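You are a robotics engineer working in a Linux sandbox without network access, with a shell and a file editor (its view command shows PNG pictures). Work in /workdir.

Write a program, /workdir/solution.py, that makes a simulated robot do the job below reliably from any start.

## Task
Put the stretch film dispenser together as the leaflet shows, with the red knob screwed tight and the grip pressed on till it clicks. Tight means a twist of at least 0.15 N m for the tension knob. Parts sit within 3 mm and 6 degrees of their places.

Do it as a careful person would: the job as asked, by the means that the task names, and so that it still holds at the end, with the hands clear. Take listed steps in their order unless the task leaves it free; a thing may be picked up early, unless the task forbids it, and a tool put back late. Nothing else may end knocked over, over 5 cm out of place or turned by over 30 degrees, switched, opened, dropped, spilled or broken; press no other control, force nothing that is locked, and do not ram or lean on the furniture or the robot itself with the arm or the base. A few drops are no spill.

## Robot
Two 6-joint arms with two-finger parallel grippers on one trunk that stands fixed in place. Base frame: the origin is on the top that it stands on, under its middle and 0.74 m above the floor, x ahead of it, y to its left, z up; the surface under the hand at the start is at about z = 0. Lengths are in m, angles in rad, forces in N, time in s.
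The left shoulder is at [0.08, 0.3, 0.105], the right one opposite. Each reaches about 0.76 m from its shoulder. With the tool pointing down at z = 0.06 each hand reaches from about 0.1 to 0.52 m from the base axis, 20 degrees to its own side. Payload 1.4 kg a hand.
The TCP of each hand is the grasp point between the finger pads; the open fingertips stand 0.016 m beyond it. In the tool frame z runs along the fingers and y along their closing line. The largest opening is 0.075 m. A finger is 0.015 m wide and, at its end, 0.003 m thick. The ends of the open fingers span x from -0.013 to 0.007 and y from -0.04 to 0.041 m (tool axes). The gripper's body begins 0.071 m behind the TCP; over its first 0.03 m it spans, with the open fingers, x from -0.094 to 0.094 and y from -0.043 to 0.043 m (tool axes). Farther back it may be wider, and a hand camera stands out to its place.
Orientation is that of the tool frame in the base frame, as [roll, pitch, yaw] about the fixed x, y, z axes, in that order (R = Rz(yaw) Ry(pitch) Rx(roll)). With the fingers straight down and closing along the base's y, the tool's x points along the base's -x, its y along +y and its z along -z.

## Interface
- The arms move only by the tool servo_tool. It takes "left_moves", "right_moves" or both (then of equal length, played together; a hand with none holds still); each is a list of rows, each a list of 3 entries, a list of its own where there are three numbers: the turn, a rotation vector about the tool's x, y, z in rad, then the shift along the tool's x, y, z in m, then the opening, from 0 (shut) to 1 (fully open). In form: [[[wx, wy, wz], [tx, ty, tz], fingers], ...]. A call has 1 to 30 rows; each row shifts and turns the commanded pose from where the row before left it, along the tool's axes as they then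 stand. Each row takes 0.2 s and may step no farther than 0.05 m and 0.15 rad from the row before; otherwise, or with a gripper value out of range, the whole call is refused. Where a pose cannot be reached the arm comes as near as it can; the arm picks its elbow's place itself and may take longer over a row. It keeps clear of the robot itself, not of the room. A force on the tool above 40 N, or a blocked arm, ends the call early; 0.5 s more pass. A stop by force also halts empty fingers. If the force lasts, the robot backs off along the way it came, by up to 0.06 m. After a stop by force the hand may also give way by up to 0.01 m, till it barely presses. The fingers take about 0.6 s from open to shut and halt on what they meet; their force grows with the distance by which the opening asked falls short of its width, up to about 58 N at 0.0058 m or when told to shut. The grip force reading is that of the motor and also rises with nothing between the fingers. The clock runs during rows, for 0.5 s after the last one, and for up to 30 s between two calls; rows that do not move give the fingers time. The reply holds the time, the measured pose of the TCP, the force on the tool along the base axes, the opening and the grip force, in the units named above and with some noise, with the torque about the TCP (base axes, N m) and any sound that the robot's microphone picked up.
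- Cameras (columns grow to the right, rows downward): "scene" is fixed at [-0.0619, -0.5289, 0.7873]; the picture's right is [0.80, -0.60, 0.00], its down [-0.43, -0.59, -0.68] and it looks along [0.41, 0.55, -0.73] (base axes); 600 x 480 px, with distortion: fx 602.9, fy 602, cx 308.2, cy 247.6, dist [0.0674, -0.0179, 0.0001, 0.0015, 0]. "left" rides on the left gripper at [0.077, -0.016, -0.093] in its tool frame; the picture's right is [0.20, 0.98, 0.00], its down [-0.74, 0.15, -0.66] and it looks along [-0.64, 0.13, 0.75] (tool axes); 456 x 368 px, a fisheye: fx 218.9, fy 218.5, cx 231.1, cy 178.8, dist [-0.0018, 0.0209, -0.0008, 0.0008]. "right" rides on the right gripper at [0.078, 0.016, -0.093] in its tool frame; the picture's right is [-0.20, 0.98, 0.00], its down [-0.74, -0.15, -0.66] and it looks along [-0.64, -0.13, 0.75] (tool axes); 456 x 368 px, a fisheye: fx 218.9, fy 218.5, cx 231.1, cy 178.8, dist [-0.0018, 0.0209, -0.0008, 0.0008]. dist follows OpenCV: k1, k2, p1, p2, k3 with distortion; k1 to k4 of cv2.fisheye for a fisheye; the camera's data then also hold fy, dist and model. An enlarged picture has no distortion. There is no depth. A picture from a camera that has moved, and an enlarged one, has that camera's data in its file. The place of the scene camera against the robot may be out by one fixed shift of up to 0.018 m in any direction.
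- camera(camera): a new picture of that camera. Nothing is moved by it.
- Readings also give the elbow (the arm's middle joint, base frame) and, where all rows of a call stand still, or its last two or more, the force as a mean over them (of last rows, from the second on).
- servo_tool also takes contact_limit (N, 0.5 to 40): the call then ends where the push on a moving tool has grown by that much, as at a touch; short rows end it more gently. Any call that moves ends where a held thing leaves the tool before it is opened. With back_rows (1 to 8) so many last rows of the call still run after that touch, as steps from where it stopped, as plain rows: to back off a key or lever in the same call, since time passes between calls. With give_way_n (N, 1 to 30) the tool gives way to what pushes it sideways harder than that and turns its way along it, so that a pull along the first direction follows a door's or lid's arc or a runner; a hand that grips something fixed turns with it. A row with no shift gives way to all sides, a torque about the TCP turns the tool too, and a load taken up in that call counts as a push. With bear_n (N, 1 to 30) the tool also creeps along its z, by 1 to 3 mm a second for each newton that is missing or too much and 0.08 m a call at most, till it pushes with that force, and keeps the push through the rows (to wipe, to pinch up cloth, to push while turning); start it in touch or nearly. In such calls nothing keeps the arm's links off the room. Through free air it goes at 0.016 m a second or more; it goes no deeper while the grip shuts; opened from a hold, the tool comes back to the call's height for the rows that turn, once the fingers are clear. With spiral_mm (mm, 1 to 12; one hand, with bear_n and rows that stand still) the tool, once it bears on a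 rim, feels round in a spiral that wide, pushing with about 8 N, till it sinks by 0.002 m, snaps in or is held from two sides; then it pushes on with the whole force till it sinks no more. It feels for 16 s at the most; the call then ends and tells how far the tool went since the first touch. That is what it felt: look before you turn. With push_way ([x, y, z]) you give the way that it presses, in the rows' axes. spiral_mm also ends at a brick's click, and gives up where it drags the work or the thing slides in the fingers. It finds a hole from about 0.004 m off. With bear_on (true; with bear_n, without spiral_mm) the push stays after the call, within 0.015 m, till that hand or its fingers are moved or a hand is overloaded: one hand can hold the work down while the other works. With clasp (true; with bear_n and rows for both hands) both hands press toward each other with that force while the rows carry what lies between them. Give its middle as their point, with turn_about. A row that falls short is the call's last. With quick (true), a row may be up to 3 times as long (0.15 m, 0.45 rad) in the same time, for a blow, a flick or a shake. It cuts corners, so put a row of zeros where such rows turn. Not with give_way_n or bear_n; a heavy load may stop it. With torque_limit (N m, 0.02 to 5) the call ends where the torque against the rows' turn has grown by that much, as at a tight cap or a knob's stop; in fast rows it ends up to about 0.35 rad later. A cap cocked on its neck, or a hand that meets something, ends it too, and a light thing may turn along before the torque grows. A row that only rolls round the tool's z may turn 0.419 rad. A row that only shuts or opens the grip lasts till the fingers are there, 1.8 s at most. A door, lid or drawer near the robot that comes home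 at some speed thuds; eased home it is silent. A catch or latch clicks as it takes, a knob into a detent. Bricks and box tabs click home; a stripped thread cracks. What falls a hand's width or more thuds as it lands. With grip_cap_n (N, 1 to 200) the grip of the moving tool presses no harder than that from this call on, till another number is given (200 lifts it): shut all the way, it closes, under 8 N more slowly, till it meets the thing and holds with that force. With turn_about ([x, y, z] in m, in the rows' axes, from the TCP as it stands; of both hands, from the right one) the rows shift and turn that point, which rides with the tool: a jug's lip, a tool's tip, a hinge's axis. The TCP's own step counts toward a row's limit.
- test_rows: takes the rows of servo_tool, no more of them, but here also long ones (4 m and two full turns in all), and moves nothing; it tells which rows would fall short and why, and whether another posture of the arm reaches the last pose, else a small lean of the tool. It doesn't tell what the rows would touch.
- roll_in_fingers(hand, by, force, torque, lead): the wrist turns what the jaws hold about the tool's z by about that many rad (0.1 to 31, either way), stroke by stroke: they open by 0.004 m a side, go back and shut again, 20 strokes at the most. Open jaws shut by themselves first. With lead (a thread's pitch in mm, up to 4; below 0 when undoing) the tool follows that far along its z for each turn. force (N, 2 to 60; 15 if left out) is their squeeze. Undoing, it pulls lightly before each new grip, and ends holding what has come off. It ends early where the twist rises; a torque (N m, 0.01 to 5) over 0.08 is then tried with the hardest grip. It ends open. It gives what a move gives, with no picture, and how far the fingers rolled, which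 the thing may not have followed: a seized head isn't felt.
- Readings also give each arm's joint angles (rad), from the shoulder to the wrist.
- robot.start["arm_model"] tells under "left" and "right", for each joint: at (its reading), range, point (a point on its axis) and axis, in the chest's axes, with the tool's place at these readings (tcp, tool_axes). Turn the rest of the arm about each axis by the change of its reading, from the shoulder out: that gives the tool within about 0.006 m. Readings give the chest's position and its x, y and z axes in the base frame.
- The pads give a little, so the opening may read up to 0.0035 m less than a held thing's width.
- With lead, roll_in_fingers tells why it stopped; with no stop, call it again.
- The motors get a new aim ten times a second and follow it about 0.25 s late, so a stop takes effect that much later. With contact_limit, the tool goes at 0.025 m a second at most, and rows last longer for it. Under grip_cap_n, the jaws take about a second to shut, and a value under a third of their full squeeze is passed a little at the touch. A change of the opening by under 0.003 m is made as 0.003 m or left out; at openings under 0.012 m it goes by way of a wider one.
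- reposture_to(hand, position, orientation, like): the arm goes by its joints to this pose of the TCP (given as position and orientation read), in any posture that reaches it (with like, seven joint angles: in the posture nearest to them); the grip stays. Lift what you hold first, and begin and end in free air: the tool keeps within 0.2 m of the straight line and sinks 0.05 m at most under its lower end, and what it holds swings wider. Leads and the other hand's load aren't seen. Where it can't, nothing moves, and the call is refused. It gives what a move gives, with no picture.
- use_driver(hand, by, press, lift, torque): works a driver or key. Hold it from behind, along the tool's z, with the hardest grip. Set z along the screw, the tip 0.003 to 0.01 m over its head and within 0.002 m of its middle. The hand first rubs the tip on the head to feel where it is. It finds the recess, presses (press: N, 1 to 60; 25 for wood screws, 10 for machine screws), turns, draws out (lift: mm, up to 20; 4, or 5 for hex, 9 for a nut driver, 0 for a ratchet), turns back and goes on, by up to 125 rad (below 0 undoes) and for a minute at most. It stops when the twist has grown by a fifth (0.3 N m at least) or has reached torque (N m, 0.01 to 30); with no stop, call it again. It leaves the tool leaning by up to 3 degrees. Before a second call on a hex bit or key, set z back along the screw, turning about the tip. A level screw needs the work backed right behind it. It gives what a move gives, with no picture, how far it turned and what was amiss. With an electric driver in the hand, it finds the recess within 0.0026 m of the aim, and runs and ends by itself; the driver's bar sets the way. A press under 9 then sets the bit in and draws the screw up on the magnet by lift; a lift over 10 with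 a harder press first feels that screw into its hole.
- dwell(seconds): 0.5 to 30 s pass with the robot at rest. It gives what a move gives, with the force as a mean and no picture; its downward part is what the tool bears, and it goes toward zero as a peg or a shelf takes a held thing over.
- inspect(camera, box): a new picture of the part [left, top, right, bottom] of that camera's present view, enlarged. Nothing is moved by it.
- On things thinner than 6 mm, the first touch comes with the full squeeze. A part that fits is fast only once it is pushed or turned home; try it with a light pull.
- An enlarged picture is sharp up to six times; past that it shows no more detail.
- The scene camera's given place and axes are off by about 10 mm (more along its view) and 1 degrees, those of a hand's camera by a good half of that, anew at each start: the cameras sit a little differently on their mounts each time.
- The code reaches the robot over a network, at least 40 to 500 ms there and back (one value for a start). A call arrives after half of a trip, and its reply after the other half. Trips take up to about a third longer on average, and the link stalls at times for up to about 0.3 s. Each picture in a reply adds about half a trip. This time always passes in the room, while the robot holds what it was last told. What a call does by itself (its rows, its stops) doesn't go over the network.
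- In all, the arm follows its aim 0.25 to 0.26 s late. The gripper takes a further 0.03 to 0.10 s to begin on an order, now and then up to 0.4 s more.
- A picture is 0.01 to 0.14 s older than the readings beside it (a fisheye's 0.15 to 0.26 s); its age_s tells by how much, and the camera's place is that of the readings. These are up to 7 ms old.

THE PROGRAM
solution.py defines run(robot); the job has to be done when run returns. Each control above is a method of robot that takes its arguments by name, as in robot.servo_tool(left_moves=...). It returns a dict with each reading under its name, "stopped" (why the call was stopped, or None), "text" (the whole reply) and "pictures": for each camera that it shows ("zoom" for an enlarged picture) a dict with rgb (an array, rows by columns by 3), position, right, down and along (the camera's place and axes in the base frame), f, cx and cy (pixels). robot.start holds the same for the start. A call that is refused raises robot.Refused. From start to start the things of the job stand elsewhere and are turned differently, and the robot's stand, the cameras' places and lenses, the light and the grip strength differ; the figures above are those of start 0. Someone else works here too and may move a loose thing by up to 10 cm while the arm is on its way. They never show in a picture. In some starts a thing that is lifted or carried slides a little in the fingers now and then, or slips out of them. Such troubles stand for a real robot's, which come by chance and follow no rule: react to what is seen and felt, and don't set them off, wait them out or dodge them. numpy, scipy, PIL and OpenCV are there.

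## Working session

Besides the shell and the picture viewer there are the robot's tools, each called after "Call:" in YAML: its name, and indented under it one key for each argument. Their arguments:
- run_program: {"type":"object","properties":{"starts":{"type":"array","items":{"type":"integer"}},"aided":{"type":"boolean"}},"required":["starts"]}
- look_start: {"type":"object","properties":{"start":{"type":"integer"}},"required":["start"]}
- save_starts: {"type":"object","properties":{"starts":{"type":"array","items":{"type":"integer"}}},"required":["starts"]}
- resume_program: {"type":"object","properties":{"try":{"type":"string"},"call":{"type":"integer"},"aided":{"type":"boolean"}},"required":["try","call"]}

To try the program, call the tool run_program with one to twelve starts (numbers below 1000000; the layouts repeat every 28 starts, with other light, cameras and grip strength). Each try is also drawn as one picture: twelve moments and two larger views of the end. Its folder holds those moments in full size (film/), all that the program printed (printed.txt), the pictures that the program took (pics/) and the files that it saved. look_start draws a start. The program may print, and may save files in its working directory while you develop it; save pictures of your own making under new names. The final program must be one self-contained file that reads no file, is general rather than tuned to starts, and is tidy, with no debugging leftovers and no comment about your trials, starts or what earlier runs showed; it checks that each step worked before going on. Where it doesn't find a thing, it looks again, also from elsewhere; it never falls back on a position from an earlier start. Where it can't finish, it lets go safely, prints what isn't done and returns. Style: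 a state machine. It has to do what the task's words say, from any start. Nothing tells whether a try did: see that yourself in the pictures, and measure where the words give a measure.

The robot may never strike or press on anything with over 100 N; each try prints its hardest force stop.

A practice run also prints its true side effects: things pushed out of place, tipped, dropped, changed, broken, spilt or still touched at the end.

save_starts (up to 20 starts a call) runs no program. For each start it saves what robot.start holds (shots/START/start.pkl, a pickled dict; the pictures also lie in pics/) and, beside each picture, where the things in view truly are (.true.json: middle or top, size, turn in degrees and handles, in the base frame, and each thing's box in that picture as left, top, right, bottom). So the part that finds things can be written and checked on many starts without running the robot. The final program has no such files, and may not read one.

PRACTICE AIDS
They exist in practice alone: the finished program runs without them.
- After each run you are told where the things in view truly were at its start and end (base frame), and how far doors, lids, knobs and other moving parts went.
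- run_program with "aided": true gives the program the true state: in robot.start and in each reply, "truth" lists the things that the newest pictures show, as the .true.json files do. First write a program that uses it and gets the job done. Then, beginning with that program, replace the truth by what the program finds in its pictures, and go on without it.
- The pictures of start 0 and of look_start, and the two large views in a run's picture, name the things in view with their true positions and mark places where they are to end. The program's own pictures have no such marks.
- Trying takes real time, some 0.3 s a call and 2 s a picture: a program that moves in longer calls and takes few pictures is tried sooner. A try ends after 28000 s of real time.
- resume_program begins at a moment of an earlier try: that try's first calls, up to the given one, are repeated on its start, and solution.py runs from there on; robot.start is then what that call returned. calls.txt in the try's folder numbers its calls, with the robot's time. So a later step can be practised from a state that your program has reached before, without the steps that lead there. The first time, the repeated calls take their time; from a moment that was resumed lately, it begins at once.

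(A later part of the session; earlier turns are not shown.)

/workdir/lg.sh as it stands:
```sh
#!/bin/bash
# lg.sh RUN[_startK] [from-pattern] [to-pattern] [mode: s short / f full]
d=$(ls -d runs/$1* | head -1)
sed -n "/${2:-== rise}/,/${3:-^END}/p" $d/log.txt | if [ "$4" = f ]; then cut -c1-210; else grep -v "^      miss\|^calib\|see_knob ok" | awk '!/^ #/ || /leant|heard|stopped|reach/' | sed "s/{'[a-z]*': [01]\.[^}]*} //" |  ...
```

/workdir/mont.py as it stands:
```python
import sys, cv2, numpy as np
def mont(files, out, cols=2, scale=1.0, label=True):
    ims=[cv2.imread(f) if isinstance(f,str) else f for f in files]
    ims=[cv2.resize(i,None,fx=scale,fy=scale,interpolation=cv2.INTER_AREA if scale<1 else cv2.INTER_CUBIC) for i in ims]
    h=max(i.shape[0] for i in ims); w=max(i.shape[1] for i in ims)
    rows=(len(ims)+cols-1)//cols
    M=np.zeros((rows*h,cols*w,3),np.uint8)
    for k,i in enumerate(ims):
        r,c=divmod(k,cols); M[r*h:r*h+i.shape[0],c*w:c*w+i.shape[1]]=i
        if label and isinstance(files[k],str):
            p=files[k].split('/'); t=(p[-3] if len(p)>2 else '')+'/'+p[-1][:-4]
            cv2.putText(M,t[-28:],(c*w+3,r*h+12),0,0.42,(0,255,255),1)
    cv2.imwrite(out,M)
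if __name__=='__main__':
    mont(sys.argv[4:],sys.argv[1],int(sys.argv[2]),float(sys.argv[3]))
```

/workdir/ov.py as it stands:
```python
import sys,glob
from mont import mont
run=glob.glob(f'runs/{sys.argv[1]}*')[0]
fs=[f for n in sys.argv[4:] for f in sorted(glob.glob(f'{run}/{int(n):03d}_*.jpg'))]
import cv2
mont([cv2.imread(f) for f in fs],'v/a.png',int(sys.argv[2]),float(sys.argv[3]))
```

View /workdir/runs/013_start0/film.png

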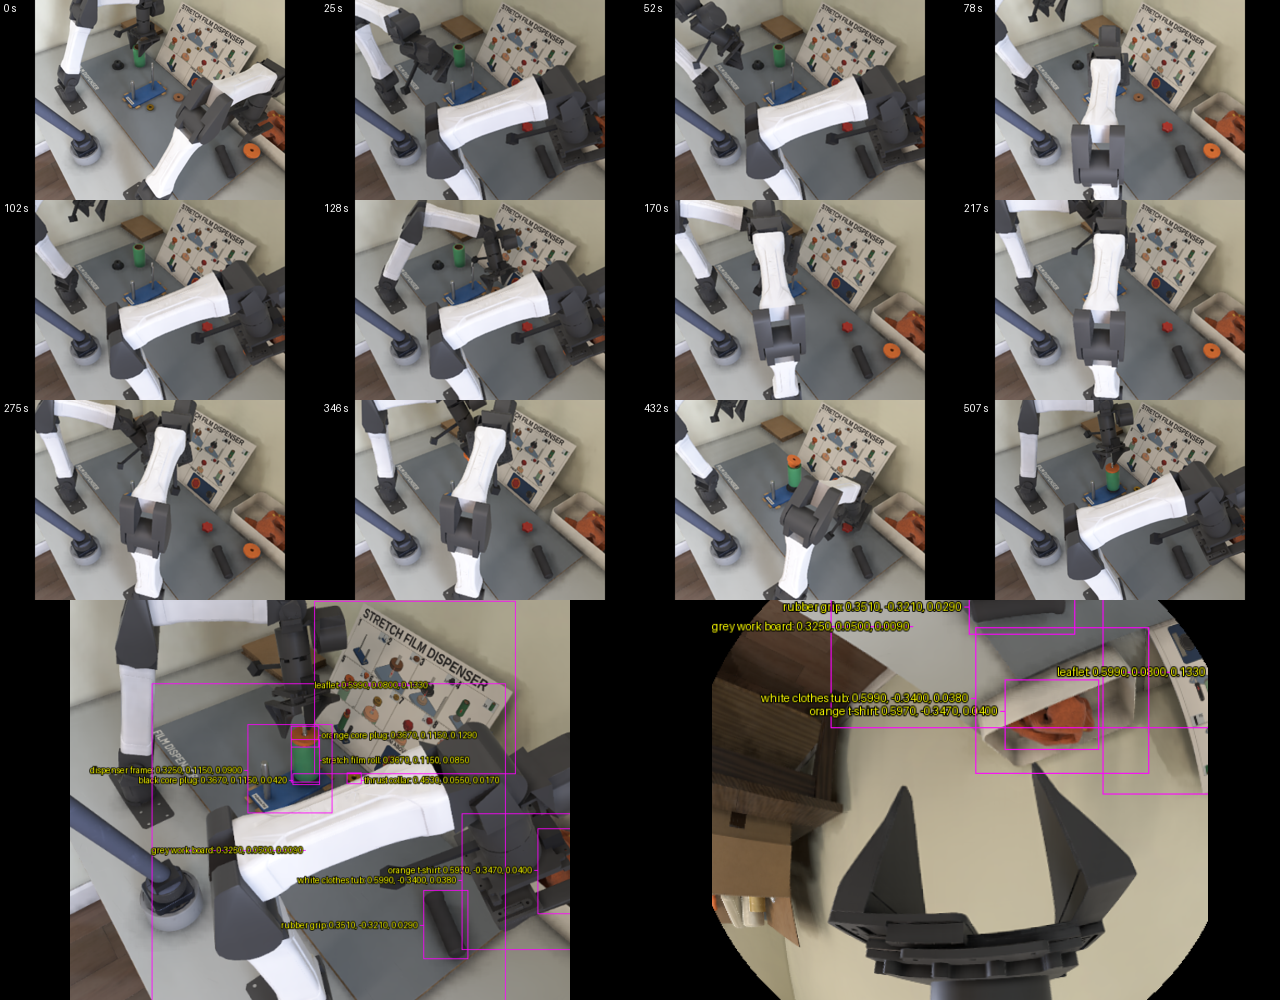

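```bash
cd /workdir && ./lg.sh 013_start0 "== rise" "== pick tension" | cut -c1-185 | grep -v "see_loose NO" | tail -75
```

```text
074_see_frame ok 0.91 n272 left shift at tip [0.7 1.7 1. ] tilt [-0.3  0.2] err [0.7 2.  0.7] ttilt 0
075_see_frame ok 0.86 n342 right shift at tip [ 1.3 -1.3 -0.8] tilt [-0.1  0.2] err [1.8 1.  0. ] ttilt 0
076_see_from_side ok 0.85 n81  own [ 42.2  -2.4 170.1] [ 0.2 -0. ] side [ 41.9  -2.7 170.8] [ 0.3 -0.1]
   fused [ 42.3  -2.4 170.3] [ 0.3 -0.1] middle [ 42.3  -2.4 174.8] truly [ 43.  -2. 175.] 0
088_see_frame ok 0.88 n390 right shift at tip [ 1.5 -1.5 -0.9] tilt [-0.1  0.1] err [1.9 0.8 0. ] ttilt 0
089_see_fitted NO 0.42 n20  brake disc None [0.367, 0.115, 0.025] 0
== choose brake disc left call 89 cpu 27
== pick black core plug left call 89 cpu 27
092_see_loose ok 0.94 n182  left black core plug [319.4 357.6  12.3] shift [-2.4 -0.1  0.2] up 1.0 tilt [-0.7 -0.8] err [-5.8  7.5 -0.2] ttilt 0
094_see_loose ok 0.96 n183  left black core plug [319.1 356.7  12.4] shift [-0.3 -0.9  0.1] up 1.0 tilt [-0.9 -1. ] err [-6.1  6.5 -0.1] ttilt 0
099_see_load ok 0.94 n163  left black core plug held [ 3.3 -0.1 24.6] axis [-30.5   0. ] err [-5.7  5.5  1. ] ttilt 1
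== thread black core plug left call 99 cpu 28
103_see_load ok 0.82 n141  left black core plug held [ 3.4 -0.1 24.5] axis [-30.7   0. ] err [-0.2  3.1  0.3] ttilt 0
104_see_frame ok 0.95 n367 left shift at tip [-1.1  0.4 -0.5] tilt [-0.6  0.5] err [-0.1  2.1  0. ] ttilt 0
105_see_frame ok 0.90 n412 right shift at tip [ 0.9 -0.8 -1.2] tilt [-0.2  0.1] err [ 0.3  1.8 -0.8] ttilt 0
106_see_from_side ok 0.88 n134  own [ 44.9  -2.2 172.5] [ 0.3 -0.3] side [ 43.9  -2.1 173.4] [-0.4 -0.8]
   fused [ 44.1  -1.8 173.1] [ 0.1 -0.3] middle [ 44.1  -1.9 186.6] truly [ 44.  -2. 186.] 0
117_see_frame ok 0.86 n381 right shift at tip [ 1.3 -0.7 -1.5] tilt [-0.  0.] err [ 0.5  1.9 -1.1] ttilt 0
118_see_fitted NO 0.13 n9  black core plug None [0.366, 0.115, 0.043] 0
== choose black core plug left call 118 cpu 30
== pick stretch film roll left call 118 cpu 30
121_see_loose ok 0.99 n240  left stretch film roll [418.3 311.2  10. ] shift [0.1 0.6 0.7] up 1.0 tilt [-0.6 -0.6] err [-2.2  7.7 -2. ] ttilt 0
123_see_loose ok 0.96 n206  left stretch film roll [417.7 310.4   9.9] shift [-0.6 -0.8 -0.1] up 1.0 tilt [-0.4 -0.5] err [-2.6  7.  -2.1] ttilt 0
128_see_load ok 0.90 n147  left stretch film roll held [27.4  0.1 65.4] axis [-30.1  -0.3] err [-3.6  5.7 -1.3] ttilt 2
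== thread stretch film roll left call 128 cpu 30
132_see_load ok 0.85 n137  left stretch film roll held [27.2 -0.  65.7] axis [-29.7  -0.3] err [ 1.1  2.6 -0.4] ttilt 0
133_see_frame ok 0.82 n278 left shift at tip [-1.1  1.   0.3] tilt [-1.2  0.8] err [-0.2  2.7 -0.1] ttilt 0
134_see_frame ok 0.85 n385 right shift at tip [ 0.7 -2.1 -1.9] tilt [-0.1  0.2] err [-1.2  1.2 -1.2] ttilt 0
135_see_from_side ok 0.77 n136  own [ 43.2  -0.4 169.8] [ 0.3 -0.9] side [ 39.5   1.8 171. ] [-0.2  0.7]
   fused [ 39.9   0.9 171.9] [-0.5 -0.2] middle [ 39.4   0.7 221.9] truly [ 39.   1. 221.] 0
 #145 274.5s l line<line n6 {'contact_limit': 10} [371.5 106.1 132.4] F [-0.3, 0.9, -1.6] Tz -0.04 w 0.0548 19.7 stopped in row 6 (left hand): the force on the tool changed by as much a
148_see_frame ok 0.67 n317 right shift at tip [ 0.9 -2.7 -1.9] tilt [-0.2  0.3] err [-0.9  0.8 -1.3] ttilt 0
149_see_fitted NO 0.27 n51  stretch film roll None [0.378, 0.11, 0.105] 4
== choose stretch film roll left call 149 cpu 32
== pick orange core plug left call 149 cpu 32
152_see_loose ok 0.99 n210  right orange core plug [ 444.2 -359.     7. ] shift [-16.2  -6.8  -8.8] up 1.0 tilt [0.5 0.6] err [-15.7  -8.8  -5.5] ttilt 0
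154_see_loose ok 0.99 n192  right orange core plug [ 444.2 -358.9    6.8] shift [-2.4 -0.6 -5.2] up 1.0 tilt [0.5 0.5] err [-15.7  -8.8  -5.7] ttilt 0
== choose orange core plug right call 154 cpu 33
== pick orange core plug right call 154 cpu 33
156_see_loose ok 0.99 n192  right orange core plug [ 443.6 -358.     6.6] shift [-0.6  1.  -0.2] up 1.0 tilt [0.6 0.3] err [-16.2  -7.9  -5.9] ttilt 0
158_see_loose ok 1.00 n189  right orange core plug [ 443.  -357.4    6.6] shift [-0.7  0.6  0. ] up 1.0 tilt [0.6 0.4] err [-16.9  -7.3  -5.9] ttilt 0
163_see_load ok 1.00 n183  right orange core plug held [ 8.5  0.7 37.1] axis [-24.3  -1.7] err [-16.3  -7.1  -4.9] ttilt 2
== relay orange core plug right call 163 cpu 34
165_see_load ok 0.99 n179  right orange core plug held [ 8.   0.6 37.7] axis [-24.2  -1.4] err [-6.6 -0.5 -1.2] ttilt 1
== choose orange core plug right call 169 cpu 34
== pick orange core plug right call 169 cpu 34
172_see_loose ok 0.99 n182  left orange core plug [272.1 -84.6  14.1] shift [ 6.3 -1.9  3.9] up 1.0 tilt [-0.2  1.1] err [-1.9 -3.3  1.6] ttilt 0
174_see_loose ok 1.00 n185  left orange core plug [272.4 -83.7  14. ] shift [ 0.3  0.9 -0.1] up 1.0 tilt [-0.3  1.2] err [-1.6 -2.4  1.5] ttilt 0
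181_see_load ok 1.00 n186  left orange core plug held [ 8.5 -0.1 37.6] axis [-23.9  -0. ] err [-2.  -1.8  2.1] ttilt 1
== thread orange core plug left call 181 cpu 35
185_see_load ok 0.91 n167  left orange core plug held [ 8.8 -0.2 37.4] axis [-24.2  -0. ] err [-0.6  3.1 -0.8] ttilt 1
186_see_frame NO 0.49 n207 left shift at tip [-1.2  0.4 -1.1] tilt [-1.5  0.9] err [-1.1  2.6 -1.4] ttilt 0
187_see_frame ok 0.65 n311 right shift at tip [ 0.5 -2.  -1.7] tilt [-0.1  0.2] err [-1.3  1.4 -1. ] ttilt 0
188_see_from_side ok 0.93 n138  own [ 40.8   0.4 170.4] [0.3 0. ] side [ 38.9   1.6 171.3] [-0.6  0.4]
   fused [ 39.    1.1 171.6] [-0.5  0.3] middle [ 38.9   1.2 186.1] truly [ 39.   2. 186.] 1
 #195 357.6s l line<line n9 {'contact_limit': 10} [362.9 112.9 199.6] F [0.4, -0.1, -0.3] Tz -0.02 w 0.0548 37.3 stopped in row 6 (left hand): the force on the tool changed by as much a
198_see_frame NO 0.57 n290 right shift at tip [ 0.8 -2.1 -1.8] tilt [-0.2  0.3] err [-0.9  1.3 -1.2] ttilt 0
see_fitted no view
== choose orange core plug left call 198 cpu 37
== pick thrust collar left call 198 cpu 37
201_see_loose ok 0.90 n132  left thrust collar [294.4  38.9  12.6] shift [-3.5  3.7 -0.4] up 1.0 tilt [-0.6 -0.4] err [-3.7  2.9  0.1] ttilt 0
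203_see_loose ok 0.93 n128  left thrust collar [293.2  39.2  12.3] shift [-1.2  0.3 -0.4] up 1.0 tilt [-0.2 -0.7] err [-4.8  3.1 -0.2] ttilt 0
208_see_load ok 1.00 n122  left thrust collar held [ 2.6 -0.  17.8] axis [-36.1   0.1] err [-6.1  1.7  0.4] ttilt 0
== thread thrust collar left call 208 cpu 38
213_see_load ok 0.98 n131  left thrust collar held [ 4.7 -0.2 19.4] axis [-38.2   0.2] err [-0.9  3.2  1. ] ttilt 0
214_see_frame NO 0.35 n134 left shift at tip [-0.4 -4.3 -0.8] tilt [-1.4 -0.8] err [-0.5 -0.2 -1. ] ttilt 0
215_see_frame NO 0.56 n267 right shift at tip [ 3.7 -2.8 -1.9] tilt [-0.3 -0.2] err [ 2.1  1.4 -1.3] ttilt 0
see_from_side no view
   fused [ 43.6  -0.8 174.2] [ 0.8 -0.4] middle [ 43.7  -0.8 178.7] truly [ 42.   0. 178.] 0
 #221 410.3s l line<line n8 {'contact_limit': 10} [381.6 101.  205.7] F [0.8, -1.3, 0.3] Tz 0.01 w 0.0279 33.7 stopped in row 8 (left hand): the force on the tool changed by as much as 
 #222 411.6s l open<thread n2  [378.5 103.  202.2] F [0.0, -0.1, 0.0] Tz 0.03 w 0.0521 0.1  ['heard: thud']
224_see_frame NO 0.54 n268 right shift at tip [ 4.1 -2.7 -1.9] tilt [-0.1 -0.1] err [ 2.3  1.3 -1.2] ttilt 0
see_fitted no view
== choose thrust collar left call 224 cpu 39
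== pick tension knob left call 224 cpu 39
```

```bash
cd /workdir && ./lg.sh 013_start0 "^135_see" "^149_" f | cut -c1-170; python3 ov.py 013_start0 4 0.65 88 89 117 118 133 148 149 186
```

```text
135_see_from_side ok 0.77 n136  own [ 43.2  -0.4 169.8] [ 0.3 -0.9] side [ 39.5   1.8 171. ] [-0.2  0.7]
   fused [ 39.9   0.9 171.9] [-0.5 -0.2] middle [ 39.4   0.7 221.9] truly [ 39.   1. 221.] 0
 #136 260.1s l line<line n2  [360.2 115.4 258.6] F [-0.4, -0.1, -0.7] Tz 0.03 w 0.0548 17.7  
      miss [-1.3  1.   3.2] [-0.5 -0.3 -0.1] foot [ 41.2   0.3 170.3]
 #137 261.4s l line<line n3  [362.3 114.2 251.2] F [-0.4, -0.5, -0.7] Tz -0.01 w 0.0548 16.9  
      miss [ 0.7 -0.1 -0.1] [-0.2  0.1 -0.1] foot [ 42.5  -0.3 162.9]
 #138 262.5s l line<line n2  [363.1 114.7 243.4] F [0.6, 0.4, -1.5] Tz 0.01 w 0.0548 17.3  
      miss [ 1.3  0.6 -3.9] [0.2 0.4 0. ] foot [ 42.7   0.9 155.1]
 #139 263.5s l line<line n1  [362.4 113.8 243.4] F [1.3, 0.0, -0.1] Tz -0.03 w 0.0548 17.7  
      miss [ 0.5 -0.3  0.1] [ 0.3  0.4 -0. ] foot [ 42.1   0.  155.1]
 #140 264.6s l line<line n2  [361.3 113.9 239.9] F [2.7, -1.7, 2.4] Tz -0.02 w 0.0548 17.6  
      miss [-0.7 -0.1  0.6] [-0.1 -0.1 -0.1] foot [ 41.4  -0.3 151.6]
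 #141 266.6s l line<line n6 {'contact_limit': 10} [363.1 114.2 214.6] F [0.5, -0.4, -0.5] Tz 0.01 w 0.0548 17.0  
      miss [0.3 0.7 0.3] [-0.1  0.   0.1] foot [ 42.3   0.6 126.3]
 #142 268.5s l line<line n6 {'contact_limit': 10} [364.1 112.7 189.4] F [1.3, -0.4, 0.1] Tz -0.04 w 0.0548 17.1  
      miss [ 0.5 -0.3  0. ] [ 0.3 -0.4  0.1] foot [ 43.   0. 101.]
 #143 270.4s l line<line n6 {'contact_limit': 10} [364.4 112.8 165.1] F [0.7, -1.1, 0.1] Tz 0.0 w 0.0548 17.3  
      miss [0.  0.3 0.8] [0.1 0.3 0.1] foot [41.7  0.4 76.8]
 #144 272.4s l line<line n6 {'contact_limit': 10} [365.7 110.7 141.7] F [0.4, -1.0, 0.6] Tz 0.0 w 0.0548 17.0  
      miss [ 0.6 -1.3  2.3] [-0.3 -0.2 -0.1] foot [42.9 -1.6 53.3]
 #145 274.5s l line<line n6 {'contact_limit': 10} [371.5 106.1 132.4] F [-0.3, 0.9, -1.6] Tz -0.04 w 0.0548 19.7 stopped in row 6 (left hand): the force on the tool chang
      miss [ 6.  -5.4 17.5] [-1.7 -2.8 -0.1] foot [51.7 -7.7 43.6]
 #146 275.8s l open<thread n2  [372.1 106.4 132.4] F [1.5, -0.9, 0.7] Tz 0.01 w 0.0748 0.1  
 #147 277.9s l line<line n7  [370.3 106.9 211.6] F [-0.8, 1.0, 0.3] Tz -0.03 w 0.0748 0.0  
      miss [-1.  -0.  -1.2] [ 0.1  0.2 -0.2]
148_see_frame ok 0.67 n317 {'dark': 0.75, 'brown': 1.0, 'green': 0.19, 'blue': 0.88, 'steel': 0.82} right shift at tip [ 0.9 -2.7 -1.9] tilt [-0.2  0.3] err [-0.9  0.8 -1
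149_see_fitted NO 0.27 n51  stretch film roll None [0.378, 0.11, 0.105] 4
```

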